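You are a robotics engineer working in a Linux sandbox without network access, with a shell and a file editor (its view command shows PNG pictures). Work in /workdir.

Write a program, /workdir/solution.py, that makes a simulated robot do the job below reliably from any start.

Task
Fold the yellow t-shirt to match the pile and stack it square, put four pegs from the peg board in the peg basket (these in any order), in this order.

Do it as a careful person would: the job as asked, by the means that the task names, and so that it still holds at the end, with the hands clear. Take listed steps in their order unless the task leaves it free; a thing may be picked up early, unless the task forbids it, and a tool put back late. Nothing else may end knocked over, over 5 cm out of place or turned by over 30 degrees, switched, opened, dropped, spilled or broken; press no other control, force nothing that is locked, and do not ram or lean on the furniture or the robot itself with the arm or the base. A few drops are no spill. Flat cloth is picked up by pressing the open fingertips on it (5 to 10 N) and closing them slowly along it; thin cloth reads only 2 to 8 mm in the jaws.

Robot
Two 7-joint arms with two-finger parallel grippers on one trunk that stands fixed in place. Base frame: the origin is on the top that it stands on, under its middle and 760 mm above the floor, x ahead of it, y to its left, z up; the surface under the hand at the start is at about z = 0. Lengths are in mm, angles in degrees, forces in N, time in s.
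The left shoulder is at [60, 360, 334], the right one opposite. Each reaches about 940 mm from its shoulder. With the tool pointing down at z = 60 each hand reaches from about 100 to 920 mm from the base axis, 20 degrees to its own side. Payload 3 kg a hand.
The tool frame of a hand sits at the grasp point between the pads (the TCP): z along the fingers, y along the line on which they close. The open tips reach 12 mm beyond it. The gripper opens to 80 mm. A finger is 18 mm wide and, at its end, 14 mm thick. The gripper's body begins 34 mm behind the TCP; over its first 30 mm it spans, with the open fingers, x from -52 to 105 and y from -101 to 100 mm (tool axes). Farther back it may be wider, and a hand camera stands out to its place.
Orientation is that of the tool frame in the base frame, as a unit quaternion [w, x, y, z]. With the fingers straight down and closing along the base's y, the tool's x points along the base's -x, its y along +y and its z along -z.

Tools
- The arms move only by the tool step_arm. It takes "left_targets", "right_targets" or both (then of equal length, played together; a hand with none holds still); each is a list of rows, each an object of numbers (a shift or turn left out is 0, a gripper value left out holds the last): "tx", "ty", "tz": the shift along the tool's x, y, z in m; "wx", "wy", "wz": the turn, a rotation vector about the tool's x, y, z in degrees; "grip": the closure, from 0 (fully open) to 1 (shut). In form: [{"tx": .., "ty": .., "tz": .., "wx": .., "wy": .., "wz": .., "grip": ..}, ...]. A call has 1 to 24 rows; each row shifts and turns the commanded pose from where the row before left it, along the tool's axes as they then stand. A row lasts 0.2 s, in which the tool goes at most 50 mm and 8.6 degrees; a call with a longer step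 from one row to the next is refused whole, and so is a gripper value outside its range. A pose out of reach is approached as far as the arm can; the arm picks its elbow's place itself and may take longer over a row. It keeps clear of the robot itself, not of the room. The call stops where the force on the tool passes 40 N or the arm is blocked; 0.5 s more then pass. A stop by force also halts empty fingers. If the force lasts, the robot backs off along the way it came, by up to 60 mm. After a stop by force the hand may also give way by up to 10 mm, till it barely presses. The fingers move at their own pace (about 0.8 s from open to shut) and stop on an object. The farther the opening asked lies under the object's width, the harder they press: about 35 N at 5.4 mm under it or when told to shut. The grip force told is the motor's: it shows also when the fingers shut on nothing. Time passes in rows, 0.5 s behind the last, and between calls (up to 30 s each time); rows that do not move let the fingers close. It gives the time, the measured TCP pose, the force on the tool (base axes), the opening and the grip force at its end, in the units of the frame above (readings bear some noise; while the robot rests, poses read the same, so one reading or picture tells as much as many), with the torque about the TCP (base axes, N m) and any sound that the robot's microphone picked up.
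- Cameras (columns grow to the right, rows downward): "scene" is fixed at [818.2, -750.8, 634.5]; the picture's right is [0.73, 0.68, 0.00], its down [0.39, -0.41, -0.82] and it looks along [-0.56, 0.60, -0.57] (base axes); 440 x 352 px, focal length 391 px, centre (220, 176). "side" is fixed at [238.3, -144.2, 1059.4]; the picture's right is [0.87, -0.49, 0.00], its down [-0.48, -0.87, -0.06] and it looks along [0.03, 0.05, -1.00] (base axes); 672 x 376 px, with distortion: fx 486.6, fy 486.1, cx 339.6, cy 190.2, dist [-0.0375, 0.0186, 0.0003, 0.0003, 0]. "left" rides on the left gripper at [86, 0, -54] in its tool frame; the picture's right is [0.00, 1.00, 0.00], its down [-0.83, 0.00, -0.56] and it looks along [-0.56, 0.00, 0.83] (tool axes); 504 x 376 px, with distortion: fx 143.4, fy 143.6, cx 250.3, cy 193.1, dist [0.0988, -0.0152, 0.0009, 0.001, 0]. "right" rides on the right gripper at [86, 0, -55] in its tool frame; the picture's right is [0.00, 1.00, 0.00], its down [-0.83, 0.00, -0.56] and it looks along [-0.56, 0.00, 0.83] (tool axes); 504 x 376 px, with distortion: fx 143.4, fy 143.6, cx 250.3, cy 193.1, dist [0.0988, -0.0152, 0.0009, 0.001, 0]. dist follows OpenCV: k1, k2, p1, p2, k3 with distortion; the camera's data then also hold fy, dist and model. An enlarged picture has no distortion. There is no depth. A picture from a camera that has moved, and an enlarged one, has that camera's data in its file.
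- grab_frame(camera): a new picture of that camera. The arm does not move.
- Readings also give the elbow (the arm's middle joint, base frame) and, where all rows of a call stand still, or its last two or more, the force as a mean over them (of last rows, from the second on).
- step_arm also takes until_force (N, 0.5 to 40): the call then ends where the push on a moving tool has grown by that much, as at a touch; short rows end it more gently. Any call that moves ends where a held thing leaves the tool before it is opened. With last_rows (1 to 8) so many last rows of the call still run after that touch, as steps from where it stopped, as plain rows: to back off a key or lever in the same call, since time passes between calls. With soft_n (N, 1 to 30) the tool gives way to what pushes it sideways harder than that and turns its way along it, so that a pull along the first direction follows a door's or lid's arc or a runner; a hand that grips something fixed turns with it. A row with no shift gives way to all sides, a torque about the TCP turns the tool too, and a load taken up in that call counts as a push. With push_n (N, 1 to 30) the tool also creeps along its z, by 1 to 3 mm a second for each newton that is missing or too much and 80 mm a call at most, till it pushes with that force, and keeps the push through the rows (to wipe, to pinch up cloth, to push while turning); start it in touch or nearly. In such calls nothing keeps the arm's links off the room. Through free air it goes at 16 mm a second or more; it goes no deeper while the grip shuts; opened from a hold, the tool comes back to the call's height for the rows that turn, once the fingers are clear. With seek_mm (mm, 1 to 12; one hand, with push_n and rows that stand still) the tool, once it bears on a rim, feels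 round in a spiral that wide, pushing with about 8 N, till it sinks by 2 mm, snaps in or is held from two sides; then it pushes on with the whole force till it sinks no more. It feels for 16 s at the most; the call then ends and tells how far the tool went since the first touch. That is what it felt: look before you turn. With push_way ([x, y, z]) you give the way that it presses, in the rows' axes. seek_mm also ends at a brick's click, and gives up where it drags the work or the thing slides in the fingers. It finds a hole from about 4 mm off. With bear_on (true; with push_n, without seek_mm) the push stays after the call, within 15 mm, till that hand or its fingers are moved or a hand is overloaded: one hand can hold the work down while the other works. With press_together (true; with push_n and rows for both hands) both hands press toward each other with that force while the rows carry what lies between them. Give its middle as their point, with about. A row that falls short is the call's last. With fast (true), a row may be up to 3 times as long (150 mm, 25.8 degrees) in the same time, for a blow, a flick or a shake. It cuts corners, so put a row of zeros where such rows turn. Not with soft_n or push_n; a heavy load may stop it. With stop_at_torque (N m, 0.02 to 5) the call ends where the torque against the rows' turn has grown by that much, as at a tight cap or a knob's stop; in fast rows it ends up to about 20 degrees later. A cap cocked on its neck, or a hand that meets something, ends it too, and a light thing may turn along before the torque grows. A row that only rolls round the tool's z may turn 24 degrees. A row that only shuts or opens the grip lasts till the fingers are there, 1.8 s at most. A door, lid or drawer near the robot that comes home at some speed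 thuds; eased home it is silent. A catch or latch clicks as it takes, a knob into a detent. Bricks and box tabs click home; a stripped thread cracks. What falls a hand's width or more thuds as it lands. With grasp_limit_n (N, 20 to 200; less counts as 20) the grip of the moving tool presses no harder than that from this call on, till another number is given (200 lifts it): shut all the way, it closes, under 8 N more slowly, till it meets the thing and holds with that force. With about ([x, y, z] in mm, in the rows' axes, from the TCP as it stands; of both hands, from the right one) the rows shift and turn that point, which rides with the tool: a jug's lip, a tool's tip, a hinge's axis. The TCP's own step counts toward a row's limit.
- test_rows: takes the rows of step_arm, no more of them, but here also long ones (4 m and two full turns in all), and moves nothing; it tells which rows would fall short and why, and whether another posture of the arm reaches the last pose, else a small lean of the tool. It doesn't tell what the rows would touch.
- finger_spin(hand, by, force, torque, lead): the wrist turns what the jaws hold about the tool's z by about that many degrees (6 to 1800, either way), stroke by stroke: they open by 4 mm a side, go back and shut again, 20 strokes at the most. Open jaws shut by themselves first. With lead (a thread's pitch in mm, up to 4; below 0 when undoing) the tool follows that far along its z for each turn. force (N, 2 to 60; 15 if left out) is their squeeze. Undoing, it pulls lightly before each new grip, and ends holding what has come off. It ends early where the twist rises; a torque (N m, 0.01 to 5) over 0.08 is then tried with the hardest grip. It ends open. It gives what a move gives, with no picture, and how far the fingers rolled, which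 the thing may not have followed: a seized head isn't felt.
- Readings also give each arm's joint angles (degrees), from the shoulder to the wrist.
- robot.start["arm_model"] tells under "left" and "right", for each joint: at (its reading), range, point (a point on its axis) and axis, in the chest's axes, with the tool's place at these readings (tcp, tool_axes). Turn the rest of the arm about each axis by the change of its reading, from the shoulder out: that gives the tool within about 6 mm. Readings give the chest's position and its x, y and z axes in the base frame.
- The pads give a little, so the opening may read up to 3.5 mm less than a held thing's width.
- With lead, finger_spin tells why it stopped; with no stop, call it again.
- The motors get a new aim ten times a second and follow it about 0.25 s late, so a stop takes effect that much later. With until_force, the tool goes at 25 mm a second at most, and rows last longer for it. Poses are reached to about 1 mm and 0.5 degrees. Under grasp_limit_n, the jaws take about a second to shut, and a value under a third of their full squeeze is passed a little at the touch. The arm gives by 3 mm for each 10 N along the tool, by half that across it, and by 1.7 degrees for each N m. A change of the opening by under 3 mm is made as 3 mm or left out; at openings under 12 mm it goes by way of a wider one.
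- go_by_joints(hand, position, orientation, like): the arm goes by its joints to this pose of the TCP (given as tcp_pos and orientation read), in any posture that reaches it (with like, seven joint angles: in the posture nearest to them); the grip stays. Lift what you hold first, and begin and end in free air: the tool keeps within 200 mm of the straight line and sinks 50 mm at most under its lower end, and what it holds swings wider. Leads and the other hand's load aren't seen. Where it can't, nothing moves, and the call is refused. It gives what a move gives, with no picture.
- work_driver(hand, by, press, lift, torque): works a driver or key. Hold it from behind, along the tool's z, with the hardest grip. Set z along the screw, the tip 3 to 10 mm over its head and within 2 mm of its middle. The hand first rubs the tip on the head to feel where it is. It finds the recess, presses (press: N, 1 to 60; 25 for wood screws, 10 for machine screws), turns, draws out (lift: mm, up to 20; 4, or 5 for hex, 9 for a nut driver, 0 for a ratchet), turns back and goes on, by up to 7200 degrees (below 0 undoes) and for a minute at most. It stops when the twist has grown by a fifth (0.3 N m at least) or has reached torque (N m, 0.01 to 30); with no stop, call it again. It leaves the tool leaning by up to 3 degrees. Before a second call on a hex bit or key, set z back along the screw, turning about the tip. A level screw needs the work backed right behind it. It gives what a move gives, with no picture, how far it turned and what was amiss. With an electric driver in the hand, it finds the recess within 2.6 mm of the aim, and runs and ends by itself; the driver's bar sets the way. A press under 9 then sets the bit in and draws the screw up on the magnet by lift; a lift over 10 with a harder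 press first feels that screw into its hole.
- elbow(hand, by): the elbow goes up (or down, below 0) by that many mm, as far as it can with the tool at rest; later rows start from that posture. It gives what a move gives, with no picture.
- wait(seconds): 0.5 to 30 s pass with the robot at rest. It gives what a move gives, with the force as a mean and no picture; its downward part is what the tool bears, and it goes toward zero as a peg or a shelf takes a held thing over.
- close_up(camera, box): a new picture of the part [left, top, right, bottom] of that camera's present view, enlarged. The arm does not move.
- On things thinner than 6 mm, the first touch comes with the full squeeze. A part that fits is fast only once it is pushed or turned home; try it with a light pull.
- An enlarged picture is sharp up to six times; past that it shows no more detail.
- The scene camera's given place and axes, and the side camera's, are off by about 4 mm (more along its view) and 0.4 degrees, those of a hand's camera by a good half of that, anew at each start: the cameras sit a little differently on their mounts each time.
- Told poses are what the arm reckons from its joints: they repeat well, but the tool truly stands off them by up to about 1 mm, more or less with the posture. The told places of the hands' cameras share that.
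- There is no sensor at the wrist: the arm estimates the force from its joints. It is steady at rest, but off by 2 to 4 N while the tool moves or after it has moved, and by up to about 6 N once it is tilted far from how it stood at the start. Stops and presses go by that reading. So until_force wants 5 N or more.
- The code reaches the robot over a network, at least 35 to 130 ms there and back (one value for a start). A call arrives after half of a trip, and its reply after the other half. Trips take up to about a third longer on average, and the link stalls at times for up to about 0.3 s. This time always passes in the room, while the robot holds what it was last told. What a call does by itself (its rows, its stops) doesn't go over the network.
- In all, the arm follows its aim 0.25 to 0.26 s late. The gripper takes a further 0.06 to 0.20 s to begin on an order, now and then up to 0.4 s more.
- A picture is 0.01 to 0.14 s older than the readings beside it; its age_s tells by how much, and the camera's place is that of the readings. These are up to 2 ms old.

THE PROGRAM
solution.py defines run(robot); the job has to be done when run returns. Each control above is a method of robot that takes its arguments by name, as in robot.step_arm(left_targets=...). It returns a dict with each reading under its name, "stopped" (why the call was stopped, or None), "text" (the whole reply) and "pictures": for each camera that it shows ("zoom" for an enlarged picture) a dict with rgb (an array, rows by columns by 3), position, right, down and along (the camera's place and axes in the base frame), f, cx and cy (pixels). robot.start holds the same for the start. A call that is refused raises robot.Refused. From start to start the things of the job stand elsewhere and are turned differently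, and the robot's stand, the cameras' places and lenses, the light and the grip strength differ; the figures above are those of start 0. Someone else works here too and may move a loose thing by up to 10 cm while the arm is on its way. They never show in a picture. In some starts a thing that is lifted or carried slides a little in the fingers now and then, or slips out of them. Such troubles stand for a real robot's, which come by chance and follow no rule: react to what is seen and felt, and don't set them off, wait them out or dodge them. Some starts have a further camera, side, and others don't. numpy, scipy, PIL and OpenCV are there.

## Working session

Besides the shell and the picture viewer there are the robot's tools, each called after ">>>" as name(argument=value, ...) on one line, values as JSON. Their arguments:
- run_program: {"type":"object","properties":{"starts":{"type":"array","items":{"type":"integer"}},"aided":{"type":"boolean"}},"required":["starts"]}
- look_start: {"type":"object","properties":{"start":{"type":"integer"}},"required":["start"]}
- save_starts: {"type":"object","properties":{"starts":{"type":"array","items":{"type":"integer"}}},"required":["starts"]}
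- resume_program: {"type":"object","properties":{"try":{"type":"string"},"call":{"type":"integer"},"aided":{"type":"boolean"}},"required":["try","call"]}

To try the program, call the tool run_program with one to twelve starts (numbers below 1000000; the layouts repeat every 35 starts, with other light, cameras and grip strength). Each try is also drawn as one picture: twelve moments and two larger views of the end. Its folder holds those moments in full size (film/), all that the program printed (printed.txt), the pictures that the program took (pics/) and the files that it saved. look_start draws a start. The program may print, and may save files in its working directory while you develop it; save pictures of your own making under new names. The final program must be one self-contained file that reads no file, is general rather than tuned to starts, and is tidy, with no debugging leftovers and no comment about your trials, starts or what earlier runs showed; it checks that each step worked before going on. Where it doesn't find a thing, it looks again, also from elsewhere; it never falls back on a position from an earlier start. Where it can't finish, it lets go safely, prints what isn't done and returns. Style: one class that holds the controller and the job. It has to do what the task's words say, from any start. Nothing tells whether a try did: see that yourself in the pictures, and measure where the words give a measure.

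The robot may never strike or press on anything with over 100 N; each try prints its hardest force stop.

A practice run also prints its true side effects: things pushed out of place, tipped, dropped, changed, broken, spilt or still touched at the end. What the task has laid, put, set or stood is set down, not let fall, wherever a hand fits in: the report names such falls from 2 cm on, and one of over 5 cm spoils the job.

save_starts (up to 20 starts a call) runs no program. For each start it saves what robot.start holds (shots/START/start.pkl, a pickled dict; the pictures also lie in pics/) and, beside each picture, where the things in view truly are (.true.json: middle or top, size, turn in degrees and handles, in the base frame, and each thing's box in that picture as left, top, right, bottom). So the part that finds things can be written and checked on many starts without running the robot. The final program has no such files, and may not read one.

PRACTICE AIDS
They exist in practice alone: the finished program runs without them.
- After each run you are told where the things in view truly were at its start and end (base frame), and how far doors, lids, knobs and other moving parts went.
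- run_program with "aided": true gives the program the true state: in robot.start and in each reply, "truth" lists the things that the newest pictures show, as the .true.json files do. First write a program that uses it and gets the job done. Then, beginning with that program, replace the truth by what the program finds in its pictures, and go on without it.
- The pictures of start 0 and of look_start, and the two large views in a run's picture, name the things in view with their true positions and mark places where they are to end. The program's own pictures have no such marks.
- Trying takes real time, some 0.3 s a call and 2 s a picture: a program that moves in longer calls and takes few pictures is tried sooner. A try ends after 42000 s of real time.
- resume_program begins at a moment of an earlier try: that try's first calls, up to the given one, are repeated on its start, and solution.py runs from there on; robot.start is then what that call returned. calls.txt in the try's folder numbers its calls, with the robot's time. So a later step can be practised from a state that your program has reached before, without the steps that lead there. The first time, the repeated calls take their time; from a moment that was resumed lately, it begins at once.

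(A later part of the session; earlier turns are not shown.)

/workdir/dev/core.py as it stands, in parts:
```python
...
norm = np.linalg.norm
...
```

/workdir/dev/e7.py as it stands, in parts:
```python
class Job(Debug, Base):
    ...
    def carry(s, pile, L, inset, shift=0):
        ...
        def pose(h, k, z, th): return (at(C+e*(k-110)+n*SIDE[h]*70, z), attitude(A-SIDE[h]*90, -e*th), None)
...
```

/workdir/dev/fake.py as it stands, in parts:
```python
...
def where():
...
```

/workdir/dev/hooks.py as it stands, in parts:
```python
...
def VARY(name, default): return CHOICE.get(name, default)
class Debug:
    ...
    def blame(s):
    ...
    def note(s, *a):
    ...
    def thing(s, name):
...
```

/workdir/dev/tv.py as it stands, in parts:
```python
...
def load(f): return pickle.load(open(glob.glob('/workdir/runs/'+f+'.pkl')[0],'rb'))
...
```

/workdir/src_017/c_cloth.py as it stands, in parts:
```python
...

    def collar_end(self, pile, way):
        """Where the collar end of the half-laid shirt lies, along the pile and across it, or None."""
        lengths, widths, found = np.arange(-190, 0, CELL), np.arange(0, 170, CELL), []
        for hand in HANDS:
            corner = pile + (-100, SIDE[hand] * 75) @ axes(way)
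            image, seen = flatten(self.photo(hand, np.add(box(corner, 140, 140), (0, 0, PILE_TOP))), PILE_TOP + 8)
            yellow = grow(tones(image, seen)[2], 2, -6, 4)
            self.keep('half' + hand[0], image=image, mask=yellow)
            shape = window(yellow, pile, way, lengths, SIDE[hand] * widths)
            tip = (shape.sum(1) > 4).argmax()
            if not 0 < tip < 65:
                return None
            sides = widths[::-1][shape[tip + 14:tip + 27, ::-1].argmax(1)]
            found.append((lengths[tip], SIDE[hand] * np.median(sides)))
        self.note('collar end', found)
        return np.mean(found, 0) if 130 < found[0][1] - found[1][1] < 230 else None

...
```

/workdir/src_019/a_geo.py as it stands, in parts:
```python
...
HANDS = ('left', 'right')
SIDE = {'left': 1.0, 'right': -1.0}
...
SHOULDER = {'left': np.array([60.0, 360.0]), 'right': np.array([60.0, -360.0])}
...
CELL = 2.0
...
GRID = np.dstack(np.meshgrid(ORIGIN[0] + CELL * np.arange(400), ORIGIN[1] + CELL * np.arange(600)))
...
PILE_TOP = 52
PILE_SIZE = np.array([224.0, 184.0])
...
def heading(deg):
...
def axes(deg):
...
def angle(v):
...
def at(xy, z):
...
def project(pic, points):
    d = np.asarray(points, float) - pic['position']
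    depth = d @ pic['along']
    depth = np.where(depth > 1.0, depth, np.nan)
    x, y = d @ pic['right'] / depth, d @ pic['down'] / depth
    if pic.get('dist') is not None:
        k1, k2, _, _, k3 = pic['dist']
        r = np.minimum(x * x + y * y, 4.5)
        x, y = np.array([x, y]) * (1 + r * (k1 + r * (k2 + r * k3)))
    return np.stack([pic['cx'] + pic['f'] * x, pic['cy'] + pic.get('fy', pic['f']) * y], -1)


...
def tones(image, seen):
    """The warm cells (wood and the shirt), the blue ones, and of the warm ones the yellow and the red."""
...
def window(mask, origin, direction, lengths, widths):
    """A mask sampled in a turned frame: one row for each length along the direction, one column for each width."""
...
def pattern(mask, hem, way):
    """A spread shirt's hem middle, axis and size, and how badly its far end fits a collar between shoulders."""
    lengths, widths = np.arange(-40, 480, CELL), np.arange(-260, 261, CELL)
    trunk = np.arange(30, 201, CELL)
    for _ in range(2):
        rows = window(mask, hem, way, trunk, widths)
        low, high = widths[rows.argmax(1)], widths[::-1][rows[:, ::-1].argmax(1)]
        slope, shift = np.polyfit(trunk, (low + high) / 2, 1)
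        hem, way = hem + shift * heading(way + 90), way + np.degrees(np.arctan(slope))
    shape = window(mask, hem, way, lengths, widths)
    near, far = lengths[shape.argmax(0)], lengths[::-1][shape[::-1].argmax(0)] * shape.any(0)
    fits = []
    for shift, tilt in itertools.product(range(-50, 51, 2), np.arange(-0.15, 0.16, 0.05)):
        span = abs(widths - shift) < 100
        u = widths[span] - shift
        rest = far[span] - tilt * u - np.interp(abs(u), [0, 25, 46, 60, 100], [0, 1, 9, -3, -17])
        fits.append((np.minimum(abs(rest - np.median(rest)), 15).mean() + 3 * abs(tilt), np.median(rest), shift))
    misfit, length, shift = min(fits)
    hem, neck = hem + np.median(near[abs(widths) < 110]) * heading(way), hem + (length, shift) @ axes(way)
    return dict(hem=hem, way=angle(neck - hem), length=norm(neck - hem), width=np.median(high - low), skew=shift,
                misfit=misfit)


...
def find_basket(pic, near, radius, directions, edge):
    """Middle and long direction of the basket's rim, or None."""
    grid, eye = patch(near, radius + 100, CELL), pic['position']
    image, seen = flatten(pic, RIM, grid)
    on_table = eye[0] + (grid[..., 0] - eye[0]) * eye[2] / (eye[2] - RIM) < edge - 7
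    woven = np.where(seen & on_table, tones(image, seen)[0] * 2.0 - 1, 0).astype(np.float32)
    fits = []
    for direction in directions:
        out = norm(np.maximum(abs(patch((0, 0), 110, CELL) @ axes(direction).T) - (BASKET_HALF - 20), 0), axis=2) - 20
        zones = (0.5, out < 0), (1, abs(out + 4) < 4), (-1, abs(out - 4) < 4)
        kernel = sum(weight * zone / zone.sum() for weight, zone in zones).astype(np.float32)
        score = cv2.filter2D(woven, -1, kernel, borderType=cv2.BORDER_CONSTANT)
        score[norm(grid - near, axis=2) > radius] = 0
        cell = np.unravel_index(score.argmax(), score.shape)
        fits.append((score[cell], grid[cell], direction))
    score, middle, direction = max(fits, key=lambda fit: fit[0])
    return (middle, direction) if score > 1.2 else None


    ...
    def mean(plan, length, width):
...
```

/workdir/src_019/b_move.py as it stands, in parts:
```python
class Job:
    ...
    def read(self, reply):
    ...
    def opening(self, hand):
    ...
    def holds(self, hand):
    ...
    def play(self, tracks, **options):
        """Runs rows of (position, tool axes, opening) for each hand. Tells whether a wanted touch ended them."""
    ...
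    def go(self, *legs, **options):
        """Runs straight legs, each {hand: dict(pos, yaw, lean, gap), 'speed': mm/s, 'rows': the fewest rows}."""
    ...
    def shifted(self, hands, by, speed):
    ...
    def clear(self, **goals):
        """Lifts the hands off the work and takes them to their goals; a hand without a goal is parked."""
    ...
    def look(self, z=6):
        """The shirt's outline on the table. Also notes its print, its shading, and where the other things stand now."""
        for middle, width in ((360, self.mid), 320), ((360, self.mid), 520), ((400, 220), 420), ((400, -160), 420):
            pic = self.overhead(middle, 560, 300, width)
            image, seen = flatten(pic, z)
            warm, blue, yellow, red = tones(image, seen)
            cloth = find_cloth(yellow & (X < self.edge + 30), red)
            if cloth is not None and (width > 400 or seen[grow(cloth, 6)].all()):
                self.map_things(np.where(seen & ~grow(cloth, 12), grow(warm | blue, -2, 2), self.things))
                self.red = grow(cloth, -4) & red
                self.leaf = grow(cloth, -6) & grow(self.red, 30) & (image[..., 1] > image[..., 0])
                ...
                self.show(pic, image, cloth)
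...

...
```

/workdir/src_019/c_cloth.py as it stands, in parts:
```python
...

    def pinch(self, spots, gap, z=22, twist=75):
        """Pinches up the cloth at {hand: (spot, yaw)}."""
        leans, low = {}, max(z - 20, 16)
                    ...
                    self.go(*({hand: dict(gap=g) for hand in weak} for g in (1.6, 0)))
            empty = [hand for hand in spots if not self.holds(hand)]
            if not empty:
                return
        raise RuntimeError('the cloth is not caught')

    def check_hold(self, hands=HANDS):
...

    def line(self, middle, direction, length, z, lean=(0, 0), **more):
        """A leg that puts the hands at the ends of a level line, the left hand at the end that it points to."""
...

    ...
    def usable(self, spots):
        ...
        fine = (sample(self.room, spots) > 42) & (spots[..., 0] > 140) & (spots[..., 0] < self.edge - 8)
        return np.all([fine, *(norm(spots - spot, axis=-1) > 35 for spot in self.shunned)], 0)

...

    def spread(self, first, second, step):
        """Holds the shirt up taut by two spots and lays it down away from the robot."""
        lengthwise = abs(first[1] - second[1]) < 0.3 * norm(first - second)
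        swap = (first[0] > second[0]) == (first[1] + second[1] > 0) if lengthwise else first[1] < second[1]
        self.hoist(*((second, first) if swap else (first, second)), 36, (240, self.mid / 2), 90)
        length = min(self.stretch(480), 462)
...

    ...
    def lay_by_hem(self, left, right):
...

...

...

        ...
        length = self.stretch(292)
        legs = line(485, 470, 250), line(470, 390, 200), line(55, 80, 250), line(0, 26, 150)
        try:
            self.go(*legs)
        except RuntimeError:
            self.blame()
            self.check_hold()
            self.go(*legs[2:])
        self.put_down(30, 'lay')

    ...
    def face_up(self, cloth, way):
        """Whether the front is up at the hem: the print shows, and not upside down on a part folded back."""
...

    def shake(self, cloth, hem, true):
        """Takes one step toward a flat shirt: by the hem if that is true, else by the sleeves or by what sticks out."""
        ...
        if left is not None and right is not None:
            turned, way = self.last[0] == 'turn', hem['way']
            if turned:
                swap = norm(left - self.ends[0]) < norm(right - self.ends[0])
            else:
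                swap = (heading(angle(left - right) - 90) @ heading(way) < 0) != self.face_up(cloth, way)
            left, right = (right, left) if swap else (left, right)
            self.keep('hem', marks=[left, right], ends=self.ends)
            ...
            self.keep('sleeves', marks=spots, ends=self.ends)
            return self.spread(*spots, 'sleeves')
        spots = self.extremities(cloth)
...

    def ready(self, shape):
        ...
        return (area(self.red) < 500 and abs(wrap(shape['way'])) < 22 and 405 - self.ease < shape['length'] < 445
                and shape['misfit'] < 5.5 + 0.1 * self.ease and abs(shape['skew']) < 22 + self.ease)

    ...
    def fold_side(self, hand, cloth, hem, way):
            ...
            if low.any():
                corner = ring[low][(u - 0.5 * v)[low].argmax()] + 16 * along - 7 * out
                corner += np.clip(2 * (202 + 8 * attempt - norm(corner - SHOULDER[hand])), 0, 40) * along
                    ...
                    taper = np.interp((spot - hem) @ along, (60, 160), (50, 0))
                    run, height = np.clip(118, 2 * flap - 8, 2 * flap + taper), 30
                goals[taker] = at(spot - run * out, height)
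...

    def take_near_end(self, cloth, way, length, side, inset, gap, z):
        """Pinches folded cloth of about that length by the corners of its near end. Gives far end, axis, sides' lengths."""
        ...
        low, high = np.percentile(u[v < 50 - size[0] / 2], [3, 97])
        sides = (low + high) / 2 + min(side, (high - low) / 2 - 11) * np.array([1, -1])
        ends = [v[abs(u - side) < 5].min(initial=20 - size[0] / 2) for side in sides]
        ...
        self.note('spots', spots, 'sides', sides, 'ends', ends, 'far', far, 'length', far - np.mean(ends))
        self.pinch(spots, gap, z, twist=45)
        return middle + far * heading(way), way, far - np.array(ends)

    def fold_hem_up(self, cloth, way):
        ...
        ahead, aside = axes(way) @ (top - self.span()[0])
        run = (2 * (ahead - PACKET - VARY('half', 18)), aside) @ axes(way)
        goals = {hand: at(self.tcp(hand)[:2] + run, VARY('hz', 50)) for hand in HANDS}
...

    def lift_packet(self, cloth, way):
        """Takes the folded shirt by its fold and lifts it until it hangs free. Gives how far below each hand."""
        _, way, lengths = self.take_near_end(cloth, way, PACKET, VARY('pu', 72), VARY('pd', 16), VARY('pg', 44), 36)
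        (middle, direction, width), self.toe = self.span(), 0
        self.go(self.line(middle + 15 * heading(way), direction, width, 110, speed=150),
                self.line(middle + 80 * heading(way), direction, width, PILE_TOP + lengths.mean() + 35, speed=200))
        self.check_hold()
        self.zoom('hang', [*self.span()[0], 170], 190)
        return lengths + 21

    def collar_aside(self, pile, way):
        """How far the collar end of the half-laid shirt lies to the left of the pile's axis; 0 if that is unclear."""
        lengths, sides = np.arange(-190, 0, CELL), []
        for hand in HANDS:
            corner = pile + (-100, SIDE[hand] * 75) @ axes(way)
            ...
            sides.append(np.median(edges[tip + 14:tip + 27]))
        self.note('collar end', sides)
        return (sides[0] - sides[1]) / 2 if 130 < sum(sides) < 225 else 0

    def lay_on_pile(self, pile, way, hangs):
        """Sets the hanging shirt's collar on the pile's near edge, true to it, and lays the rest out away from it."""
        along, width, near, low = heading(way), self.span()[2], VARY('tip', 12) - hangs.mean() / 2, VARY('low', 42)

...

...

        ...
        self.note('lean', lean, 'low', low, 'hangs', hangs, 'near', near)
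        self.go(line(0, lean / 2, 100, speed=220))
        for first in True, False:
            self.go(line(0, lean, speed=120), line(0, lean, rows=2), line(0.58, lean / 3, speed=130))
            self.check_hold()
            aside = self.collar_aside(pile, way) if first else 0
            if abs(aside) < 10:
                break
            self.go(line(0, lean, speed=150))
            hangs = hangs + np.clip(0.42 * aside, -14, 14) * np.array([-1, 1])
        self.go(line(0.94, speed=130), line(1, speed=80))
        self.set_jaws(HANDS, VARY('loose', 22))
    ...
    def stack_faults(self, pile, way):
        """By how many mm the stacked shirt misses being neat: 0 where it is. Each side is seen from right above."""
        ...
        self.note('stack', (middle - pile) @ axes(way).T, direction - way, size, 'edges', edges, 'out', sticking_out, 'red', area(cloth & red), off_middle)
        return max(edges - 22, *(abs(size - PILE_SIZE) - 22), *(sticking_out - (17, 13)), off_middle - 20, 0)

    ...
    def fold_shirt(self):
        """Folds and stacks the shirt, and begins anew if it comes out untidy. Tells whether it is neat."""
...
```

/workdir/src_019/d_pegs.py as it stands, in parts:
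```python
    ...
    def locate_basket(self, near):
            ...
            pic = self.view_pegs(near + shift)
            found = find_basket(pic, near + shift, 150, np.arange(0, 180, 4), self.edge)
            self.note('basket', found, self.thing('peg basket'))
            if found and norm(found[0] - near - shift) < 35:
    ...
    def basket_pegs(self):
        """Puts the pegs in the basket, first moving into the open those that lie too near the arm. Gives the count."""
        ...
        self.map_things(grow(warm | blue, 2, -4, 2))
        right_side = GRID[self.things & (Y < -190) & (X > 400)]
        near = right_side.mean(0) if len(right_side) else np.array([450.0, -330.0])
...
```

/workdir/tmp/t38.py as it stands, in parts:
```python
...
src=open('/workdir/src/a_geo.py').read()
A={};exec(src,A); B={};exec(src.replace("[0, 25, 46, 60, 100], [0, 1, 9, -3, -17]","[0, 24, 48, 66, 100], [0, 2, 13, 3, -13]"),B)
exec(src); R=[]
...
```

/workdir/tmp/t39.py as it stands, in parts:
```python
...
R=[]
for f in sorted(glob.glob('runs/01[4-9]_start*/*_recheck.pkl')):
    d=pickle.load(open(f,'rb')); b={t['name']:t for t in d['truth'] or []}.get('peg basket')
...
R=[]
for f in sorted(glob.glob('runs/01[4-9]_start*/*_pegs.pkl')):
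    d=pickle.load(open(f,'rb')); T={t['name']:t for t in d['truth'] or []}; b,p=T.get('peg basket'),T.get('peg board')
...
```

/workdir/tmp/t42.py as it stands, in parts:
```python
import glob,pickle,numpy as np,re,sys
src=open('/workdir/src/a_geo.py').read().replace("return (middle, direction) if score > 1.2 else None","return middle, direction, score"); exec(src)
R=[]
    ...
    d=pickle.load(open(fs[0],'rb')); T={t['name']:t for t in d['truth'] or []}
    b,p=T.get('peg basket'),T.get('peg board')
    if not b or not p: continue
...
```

```bash
cd /workdir; grep -h "TRUE" runs/019_start{6,14,17}/log.txt | cut -c1-900; cat dev/kin.py | head -60; sed -n 1,200p tmp/dry10.py
```

```text
    TRUE {'centre': [446.0, 320.0, 65.0], 'corners': [[296.0, 375.0, 42.0], [367.0, 198.0, 43.0], [573.0, 281.0, 83.0], [508.0, 434.0, 77.0]], 'top_z': 94.0, 'own_corners': [[428.0, 246.0, 55.0], [369.0, 409.0, 37.0], [390.0, 327.0, 53.0], [422.0, 243.0, 55.0]], 'lies_open': 0.34, 'neck': [320.0, 273.0, 46.0]} None
    TRUE {'centre': [415.0, 281.0, 66.0], 'corners': [[287.0, 205.0, 47.0], [495.0, 189.0, 65.0], [515.0, 355.0, 65.0], [314.0, 390.0, 48.0]], 'top_z': 95.0, 'own_corners': [[346.0, 237.0, 60.0], [369.0, 376.0, 66.0], [375.0, 316.0, 56.0], [347.0, 249.0, 61.0]], 'lies_open': 0.3, 'neck': [285.0, 304.0, 51.0]} None
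    TRUE {'centre': [383.0, 389.0, 67.0], 'corners': [[254.0, 472.0, 49.0], [280.0, 293.0, 59.0], [486.0, 318.0, 77.0], [461.0, 492.0, 70.0]], 'top_z': 96.0, 'own_corners': [[324.0, 347.0, 56.0], [309.0, 429.0, 56.0], [334.0, 428.0, 67.0], [366.0, 310.0, 79.0]], 'lies_open': 0.29, 'neck': [262.0, 368.0, 53.0]} None
import numpy as np, pickle
from scipy.spatial.transform import Rotation as Rot
from scipy.optimize import least_squares
M = pickle.load(open('/workdir/shots/0/start.pkl','rb'))['arm_model']
def down(yaw=0.0, pitch=0.0, roll=0.0):
    return Rot.from_euler('ZYX', [yaw, -pitch, roll], degrees=True).as_matrix() @ np.diag([-1.0, 1.0, -1.0])
def rod(a,t):
    K=np.array([[0,-a[2],a[1]],[a[2],0,-a[0]],[-a[1],a[0],0]]); return np.eye(3)+np.sin(t)*K+(1-np.cos(t))*K@K
def fk(h,q):
    m=M[h]; R=np.eye(3); t=np.zeros(3); pts=[]; ax=[]
    for i in range(7):
        a=np.array(m['axis'][i]); a/=np.linalg.norm(a); p=np.array(m['point'][i]); pts.append(R@p+t+[0,0,334]); ax.append(R@a)
        Q=rod(a,np.radians(q[i]-m['at'][i])); t=t+R@(p-Q@p); R=R@Q
    return R@np.array(m['tcp'])+t+[0,0,334], R@np.array(m['tool_axes']).T, np.array(pts), np.array(ax)
def ik(h,P,R,q0=None,margin=4):
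    rg=np.array(M[h]['range']); lo,hi=rg[:,0]+margin,rg[:,1]-margin
    q=np.array(M[h]['at'] if q0 is None else q0,float)
    for it in range(80):
        p,Q,pts,ax=fk(h,q); e=np.r_[(P-p)/300,Rot.from_matrix(R@Q.T).as_rotvec()]
        if np.linalg.norm(e)<2e-3: break
        J=np.vstack([np.cross(ax,p-pts).T/300,ax.T]); free=np.ones(7)
        for _ in range(3):
            Jf=J*free; d=np.degrees(Jf.T@np.linalg.solve(Jf@Jf.T+1e-3*np.eye(6),e))
            bad=((q<=lo)&(d<0))|((q>=hi)&(d>0))
            if not bad.any(): break
            free[bad]=0
        q=np.clip(q+d*min(1,15/np.abs(d).max()),lo,hi)
    return q,np.linalg.norm(e)*300
if __name__=='__main__':
    for z in (15,100,300,560):
        for pitch in (0,-20):
            print('z',z,'pitch',pitch,end=': ')
            for r in (180,210,240,270,300,330,700,750,800,850):
                u=np.array([.6,.8]); q,e=ik('right',np.r_[np.array([60,-360])+u*r,z],down(53,pitch if r<500 else -pitch))
                print(r,'%d(%d,%d)'%(e,q[3],q[5]),end=' ')
            print()
import sys,os,pickle,glob,json,numpy as np,cv2
sys.path[:0]=['/workdir','/workdir/dev']; os.chdir('/workdir/tmp/dry')
from fake import Fake; import solution as S; from solution import *
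S.DRY=True
def poly(P):
    m=np.zeros(GRID.shape[:2],np.uint8); cv2.fillPoly(m,[np.round((np.array(P)-ORIGIN)/CELL).astype(np.int32)],1); return m>0
half=[(0,155),(260,155),(237,181),(310,236),(390,130),(420,55)]
for run,pile in (('008_start9',((320,387),-17)),('008_start1',((347,385),-9)),('008_start26',((395,399),-24)),('008_start4',((369,343),31)),('009_start19',((378,377),17))):
    st=int(run[9:]); d=pickle.load(open(f'/workdir/runs/{run}/01_survey.pkl','rb'))
    r=Fake(st,lambda s,c:(d['pic'],d['truth'])); j=Job(r); j.keep=lambda *a,**k:None; j.survey(); print('==',st,j.edge,j.lane)
    m=j.look(); r.taut=440; j.shake(m,None,False); j.look(); r.taut=1e9; print('spread',r.r['time_s'])
    j.turn(np.array([340,j.mid+140]),np.array([350,j.mid-140])); j.look(); print('turn',r.r['time_s'],j.ends)
    j.lay_by_hem(j.ends[1],j.ends[0]); j.look(); print('lay',r.r['time_s'],j.ends)
    j.lay_by_hem(*j.ends); j.look(); print('lay2',r.r['time_s'],j.ends)
    e=j.ends
    way=angle(e[0]-e[1])-90; o=np.mean(e,0)-12*heading(way); m=poly([o+(v,u)@axes(way) for v,u in half]+[o+(v,-u)@axes(way) for v,u in half[::-1]])
    U=(GRID-o)@heading(way+90); V=(GRID-o)@heading(way); ms=[m&(U<93),m&(abs(U)<93),m&(abs(U)<93)&(V>180)]
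    def look(z=0): j.overhead((360,j.mid),560,300,300); return ms.pop(0)
    j.look=look
    for h in HANDS: m=j.fold_side(h,m,o,way)
    print('flips',r.r['time_s']); j.fold_hem_up(m,way); j.overhead(pile[0],480,230,230); j.lay_on_pile(np.array(pile[0],float),pile[1],j.lift_packet(j.look(),way)); j.portrait=lambda *a:None; j.stack_faults(np.array(pile[0],float),pile[1]); print("stack",r.r['time_s']); j.take_back(np.array(pile[0],float),pile[1]); print('back',r.r['time_s'])
```

```bash
cd /workdir; cat > tmp/ed20.py <<'E'
import re
def sub(f, a, b):
    s=open(f).read(); assert s.count(a)==1,(f,a,s.count(a)); open(f,'w').write(s.replace(a,b))
A,B,C,D='src/a_geo.py','src/b_move.py','src/c_cloth.py','src/d_pegs.py'
sub(B,'X < self.edge + 30','X < self.edge + 55')
sub(A,'[0, 25, 46, 60, 100], [0, 1, 9, -3, -17]','[0, 24, 48, 66, 100], [0, 2, 13, 3, -13]')
sub(C,"shape['misfit'] < 5.5 + 0.1","shape['misfit'] < 4.8 + 0.1")
sub(C,'''        return np.all([fine, *(norm(spots - spot, axis=-1) > 35 for spot in self.shunned)], 0)''',
'''        barred = [(spot, 35) for spot in self.shunned] + [(SHOULDER[hand], 225) for hand in HANDS]
        return np.all([fine, *(norm(spots - spot, axis=-1) > radius for spot, radius in barred)], 0)''')
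sub(C,'''    def pinch(self, spots, gap, z=22, twist=75):
        """Pinches up the cloth at {hand: (spot, yaw)}."""''','''    def pinch(self, spots, gap, z=22, twist=75, thick=0):
        """Pinches up the cloth at {hand: (spot, yaw)}, and tries again where the jaws hold less than thick."""''')
sub(C,'''            empty = [hand for hand in spots if not self.holds(hand)]
            if not empty:
                return
        raise RuntimeError('the cloth is not caught')
''','''            empty = [hand for hand in spots if not self.holds(hand) or self.opening(hand) < thick]
            if not empty or self.reading['stopped'] and max(norm(leans[hand]) for hand in empty) > 15:
                break
        if not all(map(self.holds, spots)):
            raise RuntimeError('the cloth is not caught')
''')
sub(C,'''    def line(self, middle''','''    def carry(self, *legs):
        """Runs legs with cloth in both hands. If they are stopped, the last two are tried once more, slowly."""
        try:
            self.go(*legs)
        except RuntimeError:
            self.blame()
            self.check_hold()
            self.go(*(dict(leg, speed=0.6 * leg['speed']) for leg in legs[-2:]))

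    def line(self, middle''')
sub(C,'''        legs = line(485, 470, 250), line(470, 390, 200), line(55, 80, 250), line(0, 26, 150)
        try:
            self.go(*legs)
        except RuntimeError:
            self.blame()
            self.check_hold()
            self.go(*legs[2:])
''','''        self.carry(line(485, 470, 250), line(470, 390, 200), line(55, 80, 250), line(0, 26, 150))
''')
sub(C,'''    def spread(self, first, second, step):
        """Holds the shirt up taut by two spots and lays it down away from the robot."""
        lengthwise = abs(first[1] - second[1]) < 0.3 * norm(first - second)
        swap = (first[0] > second[0]) == (first[1] + second[1] > 0) if lengthwise else first[1] < second[1]
''','''    def spread(self, first, second, step, swap=None):
        """Holds the shirt up taut by two spots, the first in the left hand unless swapped, and lays it down ahead."""
        if abs(first[1] - second[1]) > 0.3 * norm(first - second):
            swap = first[1] < second[1]
        elif swap is None:
            swap = (first[0] > second[0]) == (first[1] + second[1] > 0)
''')
sub(C,'''    def shake(self, cloth, hem, true):''','''    def wrong_way_round(self, cloth, way, left, right):
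        """Whether the shirt would come to lie face up if the left hand took the first spot and the right the second."""
        return (heading(angle(left - right) - 90) @ heading(way) < 0) != self.face_up(cloth, way)

    def shake(self, cloth, hem, true):''')
sub(C,'''            turned, way = self.last[0] == 'turn', hem['way']
''','''            turned = self.last[0] == 'turn'
''')
sub(C,'''                swap = (heading(angle(left - right) - 90) @ heading(way) < 0) != self.face_up(cloth, way)
''','''                swap = self.wrong_way_round(cloth, hem['way'], left, right)
''')
sub(C,"return self.spread(*spots, 'sleeves')","return self.spread(*spots, 'sleeves', self.wrong_way_round(cloth, hem['way'], *spots))")
sub(C,"+ 16 * along - 7 * out","+ 16 * along - (7 + 9 * attempt) * out")
sub(C,"np.clip(118, 2 * flap - 8","np.clip(VARY('run', 132), 2 * flap - 8")
sub(C,"min(side, (high - low) / 2 - 11) *","np.clip((high - low) / 2 - 11, 62, side) *")
sub(C,"def take_near_end(self, cloth, way, length, side, inset, gap, z):","def take_near_end(self, cloth, way, length, side, inset, gap, z, thick=0):")
sub(C,"self.pinch(spots, gap, z, twist=45)","self.pinch(spots, gap, z, 45, thick)")
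sub(C,"VARY('half', 18)","VARY('half', 23)")
sub(C,"VARY('pg', 44), 36)","VARY('pg', 44), 36, VARY('thick', 4.5))")
sub(C,'''        self.go(self.line(middle + 15 * heading(way), direction, width, 110, speed=150),
                self.line(middle + 80 * heading(way), direction, width, PILE_TOP + lengths.mean() + 35, speed=200))
''','''        over = np.maximum(middle + 100 * heading(way), (0, min(middle[1] + 40, 35)))
        rise = (self.line(middle + 15 * heading(way), direction, width, 110, speed=150),
                self.line(over, direction, width, PILE_TOP + lengths.mean() + 35, speed=200))
        for leg in rise:
            leg['right']['lean'] = -18 * heading(way)
        self.carry(*rise)
''')
sub(C,"return lengths + 21","return lengths + VARY('hang', 16)")
sub(C,'''    def collar_aside(self, pile, way):
        """How far the collar end of the half-laid shirt lies to the left of the pile's axis; 0 if that is unclear."""
        lengths, sides = np.arange(-190, 0, CELL), []
''','''    def collar_end(self, pile, way):
        """Where the collar end of the half-laid shirt lies: ahead of the pile's near edge and left of its axis."""
        lengths, sides, tips = np.arange(-190, 0, CELL), [], []
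''')
sub(C,'''        self.note('collar end', sides)
        return (sides[0] - sides[1]) / 2 if 130 < sum(sides) < 225 else 0
''','''            middle = window(yellow, pile, way, lengths, SIDE[hand] * np.arange(0, 60, 4))
            tips.append(np.percentile(lengths[middle.argmax(0)], 25))
        self.note('collar end', sides, tips)
        return np.mean(tips) + 116, (sides[0] - sides[1]) / 2 if 130 < sum(sides) < 225 else 0
''')
sub(C,"VARY('tip', 12)","VARY('tip', 6)")
sub(C,'''        self.go(line(0, lean / 2, 100, speed=220))
        for first in True, False:
''','''        self.carry(line(0, lean / 2, 100, speed=180))
        for corrections in range(3):
''')
sub(C,'''            aside = self.collar_aside(pile, way) if first else 0
            if abs(aside) < 10:
                break
            self.go(line(0, lean, speed=150))
            hangs = hangs + np.clip(0.42 * aside, -14, 14) * np.array([-1, 1])
''','''            short, aside = self.collar_end(pile, way) if corrections < 2 else (0, 0)
            if short < 9 and abs(aside) < 7.5:
                break
            self.go(line(0, lean, speed=150))
            hangs = hangs - np.clip(short, 0, 26) + np.clip(0.42 * aside, -14, 14) * np.array([-1, 1])
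''')
sub(C,"max(edges - 22, *(abs(size - PILE_SIZE) - 22), *(sticking_out - (17, 13))","max(edges - 23, *(abs(size - PILE_SIZE) - 22), *(sticking_out - (17, 13.5))")
# basket
sub(A,'''    woven = np.where(seen & on_table, tones(image, seen)[0] * 2.0 - 1, 0).astype(np.float32)
''','''    warm = tones(image, seen)[0] & on_table
    if not warm.any():
        return None
    woven = np.where(seen & on_table, warm * 2.0 - 1, 0).astype(np.float32)
    brown = np.log(image + 4) @ (1, 0, -2)
    brown = cv2.blur(np.clip(brown - np.median(brown[warm]), -0.5, 0.5) * warm, (61, 61))
''')
sub(A,"score = cv2.filter2D(woven, -1, kernel, borderType=cv2.BORDER_CONSTANT)","score = cv2.filter2D(woven, -1, kernel, borderType=cv2.BORDER_CONSTANT) + brown")
sub(A,'''    """Middle and long direction of the basket's rim, or None."""''','''    """Middle and long direction of the rim of the basket, which is browner than the board, or None."""''')
E
python3 tmp/ed20.py; cat > tmp/t43.py <<'E'
import glob,pickle,numpy as np,re
src=open('/workdir/src/a_geo.py').read().replace("return (middle, direction) if score > 1.2 else None","return middle, direction, score"); exec(src)
R=[]
for f in sorted(glob.glob('runs/01[4-9]_start*/*_recheck.pkl')):
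    d=pickle.load(open(f,'rb')); b={t['name']:t for t in d['truth'] or []}.get('peg basket')
    m,w,s=find_basket(d['pic'],d['basket'][0],20,d['basket'][1]+np.arange(-8,9,2),d['edge'])
    R.append((round(float(s),2),f[5:-12],None if not b else round(norm(m-b['centre'][:2]))))
R.sort(); print(R[:14],len(R)); print(np.percentile([r[0] for r in R],[10,50,90]), np.percentile([r[2] or 0 for r in R if r[0]>1.2],[50,90,100]))
R=[]
for f in sorted(glob.glob('runs/01[4-9]_start*/*_pegs.pkl')):
    d=pickle.load(open(f,'rb')); T={t['name']:t for t in d['truth'] or []}; b,p=T.get('peg basket'),T.get('peg board')
    if not b or not p or norm(d['pic']['position'][:2]-b['centre'][:2])>60 or int(f.split('/')[-1][:2])%3: continue
    c=np.array(b['centre'][:2]); F=find_basket(d['pic'],c,150,np.arange(0,180,6),d['edge'])
    far=find_basket(d['pic'],c-(60,0),150,np.arange(0,180,6),d['edge'])
    R.append([F[2],norm(F[0]-c),norm(far[0]-c),find_basket(d['pic'],np.array(p['centre'][:2]),40,np.arange(0,180,6),d['edge'])[2]])
R=np.array(R); print(len(R),np.percentile(R,[0,10,50,90,100],axis=0).round(2), np.sort(R[:,0]-R[:,3])[:5])
E
time python3 tmp/t43.py
```

```text
[(0.95, '019_start6/64', 199), (0.97, '019_start6/69', 187), (1.02, '019_start6/22', 191), (1.15, '019_start6/38', 209), (1.25, '017_start26/31', 7), (1.28, '017_start28/29', 9), (1.29, '014_start28/23', 9), (1.29, '017_start26/27', 8), (1.31, '014_start2/22', 6), (1.31, '018_start11/29', 6), (1.33, '016_start28/27', 11), (1.34, '016_start28/23', 11), (1.35, '014_start2/19', 5), (1.35, '014_start28/18', 9)] 161
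[1.36 1.46 1.66] [ 6.  9. 11.]
82 [[1.84 0.   0.   1.38]
 [2.   2.   2.   1.49]
 [2.2  2.83 2.83 1.62]
 [2.44 6.32 6.32 1.74]
 [2.54 6.32 6.32 1.78]] [0.10473592 0.12531995 0.21853698 0.22867869 0.24773075]
real	0m54.628s
user	0m53.477s
sys	0m0.848s
```

```bash
cd /workdir; python3 - <<'E'
def sub(f, a, b):
    s=open(f).read(); assert s.count(a)==1,(f,a,s.count(a)); open(f,'w').write(s.replace(a,b))
A,D='src/a_geo.py','src/d_pegs.py'
sub(A,"brown = np.log(image + 4) @ (1, 0, -2)\n    brown = cv2.blur(np.clip(brown - np.median(brown[warm]), -0.5, 0.5) * warm, (61, 61))",
      "brown = np.log(image + 4) @ (2, 0, -4)\n    brown = cv2.blur(np.clip(brown - np.median(brown[warm]), -1, 1) * warm, (61, 61))")
sub(D,"right_side = GRID[self.things & (Y < -190) & (X > 400)]","right_side = GRID[self.things & (Y < -190) & (X > self.edge - 150)]")
sub(D,"near + shift, 150, np","near + shift, 130, np")
E
python3 tmp/t43.py
```

```text
[(0.99, '019_start6/64', 199), (0.99, '019_start6/69', 187), (1.03, '019_start6/22', 191), (1.2, '019_start6/38', 209), (1.32, '017_start26/31', 7), (1.33, '017_start28/29', 9), (1.35, '014_start2/22', 6), (1.36, '014_start28/23', 9), (1.37, '017_start26/27', 8), (1.38, '016_start28/27', 11), (1.39, '016_start25/23', 7), (1.4, '014_start28/18', 9), (1.4, '015_start25/21', 7), (1.4, '016_start25/30', 8)] 161
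[1.41 1.57 1.84] [ 6.  9. 11.]
82 [[2.2  0.   0.   1.38]
 [2.28 2.   2.   1.49]
 [2.56 2.83 2.83 1.63]
 [2.81 6.32 6.32 1.74]
 [2.92 6.32 6.32 1.79]] [0.46373643 0.4648292  0.47419866 0.49804698 0.50540819]
```

```bash
cd /workdir; sed -i 's/if score > 1.2 else None/if score > 1.25 else None/' src/a_geo.py
cat > dev/v20.py <<'E'
def variant(st):
    return dict(attempts=1,looks=13,size=36,out=30)
def pat(j,pile,way):
    def over(ahead,z,**k): return dict({h: dict(pos=at(pile+(ahead,SIDE[h]*62)@axes(way),z),yaw=way-SIDE[h]*90,gap=30) for h in HANDS},**k)
    j.clear()
    j.go(over(150,300,speed=300),over(75,140,speed=200),over(75,100,speed=100))
    j.play({h:[(*j.pose[h],30)]*16 for h in HANDS},push_n=8)
    j.go(j.shifted(HANDS,(0,0,70),100),over(150,300,speed=300))
    j.portrait=lambda *a: j.note('TRUE2', j.thing('yellow'))
    j.note('RESULT2',j.stack_faults(pile,way))
def main(j):
    f=j.find_pile; P=[]
    j.find_pile=lambda: P.append(f()) or P[-1]
    try:
        r=j.fold_shirt(); j.note('RESULT', r)
        if P and time.time()-j.t0<4300: pat(j,*P[-1])
    except RuntimeError: j.blame()
    if time.time()-j.t0<4000: print('pegs',j.basket_pegs())
    j.clear()
E
python3 build.py dev dev/v20.py; rm -f tmp/dry/log.txt; python3 tmp/dry10.py 2>&1 | tail -60; grep -E "lift_packet|carry|TROUBLE" tmp/dry/log.txt | cut -c1-200 | head -40
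```

```text
1434 lines
== 9 572.0 (np.float64(-168.0), np.float64(244.0))
spread 26.650000000000002
turn 43.3 [array([249.91083558, -61.99985086]), array([530.08919387, -61.99996568])]
lay 63.199999999999996 [array([192.00007221, 191.00028006]), array([ 191.99982486, -100.9998461 ])]
lay2 83.89999999999999 [array([192.00013893, 191.00007402]), array([ 192.00010102, -101.00059015])]
JOINTS fold_side>look>overhead>clear>repose>go_by_joints left [340.  28. 560.] [ 52. -12.   2.  97.  -9. 107. -38.] 0
flips 122.59999999999995
CLOSE lay_on_pile 24 arms L2 R3 [array([415., 433., 107.]), array([372., 296., 107.])]
CLOSE lay_on_pile 20 arms L2 R3 [array([361., 450., 294.]), array([318., 312., 293.])]
stack 178.09999999999997
back 194.39999999999992
== 1 624.0 (np.float64(-300.0), np.float64(184.0))
spread 24.6
turn 41.25 [array([530.08934107,  41.99986992]), array([249.9107695 ,  41.99986366])]
lay 61.35 [array([237.35251176, 143.78179255]), array([ 186.64729959, -143.78157181])]
lay2 82.05 [array([237.35247493, 143.78159065]), array([ 186.64738309, -143.78162073])]
JOINTS fold_side>look>overhead>clear>repose>go_by_joints left [340. -68. 560.] [ 59.   4.   1.  78.  -8. 111. -32.] 0
flips 120.39999999999998
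stack 176.49999999999997
back 193.19999999999993
== 26 624.0 (np.float64(-190.0), np.float64(250.0))
spread 26.650000000000006
turn 43.300000000000004 [array([249.91080405, -68.99985682]), array([530.08924868, -69.00000936])]
lay 63.2 [array([232.31949567, 189.57931904]), array([191.68076544, -99.57915499])]
lay2 81.45 [array([232.31954661, 189.5793027 ]), array([191.68056885, -99.57905134])]
JOINTS fold_side>look>overhead>clear>repose>go_by_joints left [340.  21. 560.] [ 53. -11.   2.  96.  -9. 107. -37.] 0
flips 120.14999999999998
CLOSE lay_on_pile 13 arms L2 R3 [array([303., 519., 318.]), array([244., 387., 318.])]
CLOSE lay_on_pile 18 arms L2 R3 [array([495., 433., 107.]), array([437., 302., 107.])]
CLOSE lay_on_pile>set_jaws 19 arms L2 R3 [array([508., 428.,  94.]), array([449., 296.,  94.])]
CLOSE lay_on_pile 14 arms L2 R3 [array([442., 457., 296.]), array([383., 325., 296.])]
stack 175.65
back 192.14999999999998
== 4 570.0 (np.float64(-240.0), np.float64(252.0))
spread 25.400000000000002
turn 42.25 [array([249.91083992, -92.99993529]), array([530.08919567, -92.99989449])]
lay 62.349999999999994 [array([192.00024717, 145.99999485]), array([ 192.00027769, -145.99984638])]
lay2 83.04999999999998 [array([191.99990647, 146.00046457]), array([ 191.99982922, -146.00041094])]
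JOINTS fold_side>look>overhead>clear>repose>go_by_joints right [ 400. -400.  340.] [ -7. -38.  -0. 153.  -0.  65. -87.] 0
JOINTS fold_side>look>overhead>clear>repose>go_by_joints left [340.  -3. 560.] [ 55.  -7.   2.  92.  -8. 108. -35.] 0
flips 121.74999999999994
stack 176.24999999999994
back 192.5499999999999
== 19 624.0 (np.float64(-280.0), np.float64(146.0))
spread 25.000000000000004
turn 41.65 [array([530.08929269,  35.00001688]), array([249.91092556,  34.99993164])]
lay 61.55 [array([237.35258215, 143.78183845]), array([ 186.64753123, -143.78178888])]
lay2 79.8 [array([237.35244683, 143.78167468]), array([ 186.64760168, -143.78149415])]
JOINTS fold_side>look>overhead>clear>repose>go_by_joints left [340. -75. 560.] [ 60.   5.   1.  77.  -8. 111. -31.] 0
flips 121.64999999999996
stack 177.54999999999995
back 194.4499999999999
[   2| 60.1] carry 20 L 192 191 26 (-0 -0 -0) F 0 0 0 w4.0 g33 j9/5 R 192 -101 26 (0 -0 -0) F 0 0 0 w4.0 g33 j13/0
[   2| 80.8] carry 20 L 192 191 26 (-0 -0 0) F 0 0 0 w4.0 g33 j9/5 R 192 -101 26 (-0 0 -0) F 0 0 0 w4.0 g33 j13/0
[   4|163.1] carry 10 L 478 115 323 (0 -0 -0) F 0 0 0 w4.0 g33 j-10/-2 R 478 -29 323 (0 0 0) F 0 0 0 w4.0 g33 j7/-1
[   4|166.2] carry 12 L 311 465 316 (0 -0 0) F 0 0 0 w4.0 g33 j-38/-10 R 269 327 315 (0 -0 -0) F 0 0 0 w4.0 g33 j34/3
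[   6| 58.2] carry 20 L 237 144 26 (0 0 -0) F 0 0 0 w4.0 g33 j11/1 R 187 -144 26 (0 -0 0) F 0 0 0 w4.0 g33 j10/5
[   7| 79.0] carry 20 L 237 144 26 (0 0 -0) F 0 0 0 w4.0 g33 j11/1 R 187 -144 26 (0 -0 0) F 0 0 0 w4.0 g33 j10/5
[   8|161.5] carry 10 L 504 79 325 (-0 0 0) F 0 0 0 w4.0 g33 j-3/-2 R 480 -63 325 (-0 -0 0) F 0 0 0 w4.0 g33 j3/0
[   8|164.6] carry 12 L 326 461 318 (-0 -0 -0) F 0 0 0 w4.0 g33 j-34/-10 R 303 319 318 (0 -0 -0) F 0 0 0 w4.0 g33 j38/3
[  11| 60.1] carry 20 L 232 190 26 (-0 -0 0) F 0 0 0 w4.0 g33 j9/3 R 192 -100 26 (-0 -0 -0) F 0 0 0 w4.0 g33 j13/0
[  11| 78.4] carry 20 L 232 190 26 (-0 -0 0) F 0 0 0 w4.0 g33 j9/3 R 192 -100 26 (0 -0 0) F 0 0 0 w4.0 g33 j13/0
[  13|160.7] carry 10 L 503 106 325 (0 -0 0) F 0 0 0 w4.0 g33 j-6/-2 R 483 -36 325 (-0 0 -0) F 0 0 0 w4.0 g33 j6/0
[  13|163.8] carry 12 L 394 478 318 (0 -0 0) F 0 0 0 w4.0 g33 j-27/-9 R 336 347 318 (0 -0 -0) F 0 0 0 w4.0 g33 j41/2
[  15| 59.2] carry 20 L 192 146 26 (-0 -0 -0) F 0 0 0 w4.0 g33 j10/5 R 192 -146 26 (-0 -0 0) F 0 0 0 w4.0 g33 j10/5
[  15| 79.9] carry 20 L 192 146 26 (0 -0 0) F 0 0 0 w4.0 g33 j10/5 R 192 -146 26 (0 0 0) F 0 0 0 w4.0 g33 j10/5
[  16|161.7] carry 10 L 476 107 325 (0 0 0) F 0 0 0 w4.0 g33 j-10/-2 R 476 -37 325 (-0 0 -0) F 0 0 0 w4.0 g33 j6/0
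[  16|164.3] carry 10 L 304 388 317 (-0 0 -0) F 0 0 0 w4.0 g33 j-42/-10 R 378 264 318 (0 0 -0) F 0 0 0 w4.0 g33 j40/4
[  18| 58.4] carry 20 L 237 144 26 (0 0 -0) F 0 0 0 w4.0 g33 j11/1 R 187 -144 26 (-0 -0 0) F 0 0 0 w4.0 g33 j10/5
[  18| 76.7] carry 20 L 237 144 26 (0 0 -0) F 0 0 0 w4.0 g33 j11/1 R 187 -144 26 (-0 -0 0) F 0 0 0 w4.0 g33 j10/5
[  19|162.6] carry 10 L 504 79 325 (-0 0 0) F 0 0 0 w4.0 g33 j-3/-2 R 480 -63 325 (-0 -0 0) F 0 0 0 w4.0 g33 j3/0
[  19|165.6] carry 12 L 325 436 318 (0 0 0) F 0 0 0 w4.0 g33 j-40/-10 R 367 298 318 (0 0 0) F 0 0 0 w4.0 g33 j40/3
```

```bash
cd /workdir; sed -i "s/leg\['right'\]\['lean'\] = -18 \* heading(way)/leg['right']['lean'] = -23 * heading(way)/" src/c_cloth.py
sed -i 's/j.go(over(150,300,speed=300),over(75,140,speed=200),over(75,100,speed=100))/j.travel(over(150,200)); j.go(over(75,140,speed=200),over(75,100,speed=100))/; s/over(150,300,speed=300))$/over(150,250,speed=300))/' dev/v20.py; cat dev/v20.py; python3 build.py dev dev/v20.py; rm -rf src_020; cp -r src src_020
```

```text
def variant(st):
    return dict(attempts=1,looks=13,size=36,out=30)
def pat(j,pile,way):
    def over(ahead,z,**k): return dict({h: dict(pos=at(pile+(ahead,SIDE[h]*62)@axes(way),z),yaw=way-SIDE[h]*90,gap=30) for h in HANDS},**k)
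    j.clear()
    j.travel(over(150,200)); j.go(over(75,140,speed=200),over(75,100,speed=100))
    j.play({h:[(*j.pose[h],30)]*16 for h in HANDS},push_n=8)
    j.go(j.shifted(HANDS,(0,0,70),100),over(150,250,speed=300))
    j.portrait=lambda *a: j.note('TRUE2', j.thing('yellow'))
    j.note('RESULT2',j.stack_faults(pile,way))
def main(j):
    f=j.find_pile; P=[]
    j.find_pile=lambda: P.append(f()) or P[-1]
    try:
        r=j.fold_shirt(); j.note('RESULT', r)
        if P and time.time()-j.t0<4300: pat(j,*P[-1])
    except RuntimeError: j.blame()
    if time.time()-j.t0<4000: print('pegs',j.basket_pegs())
    j.clear()
1434 lines
```

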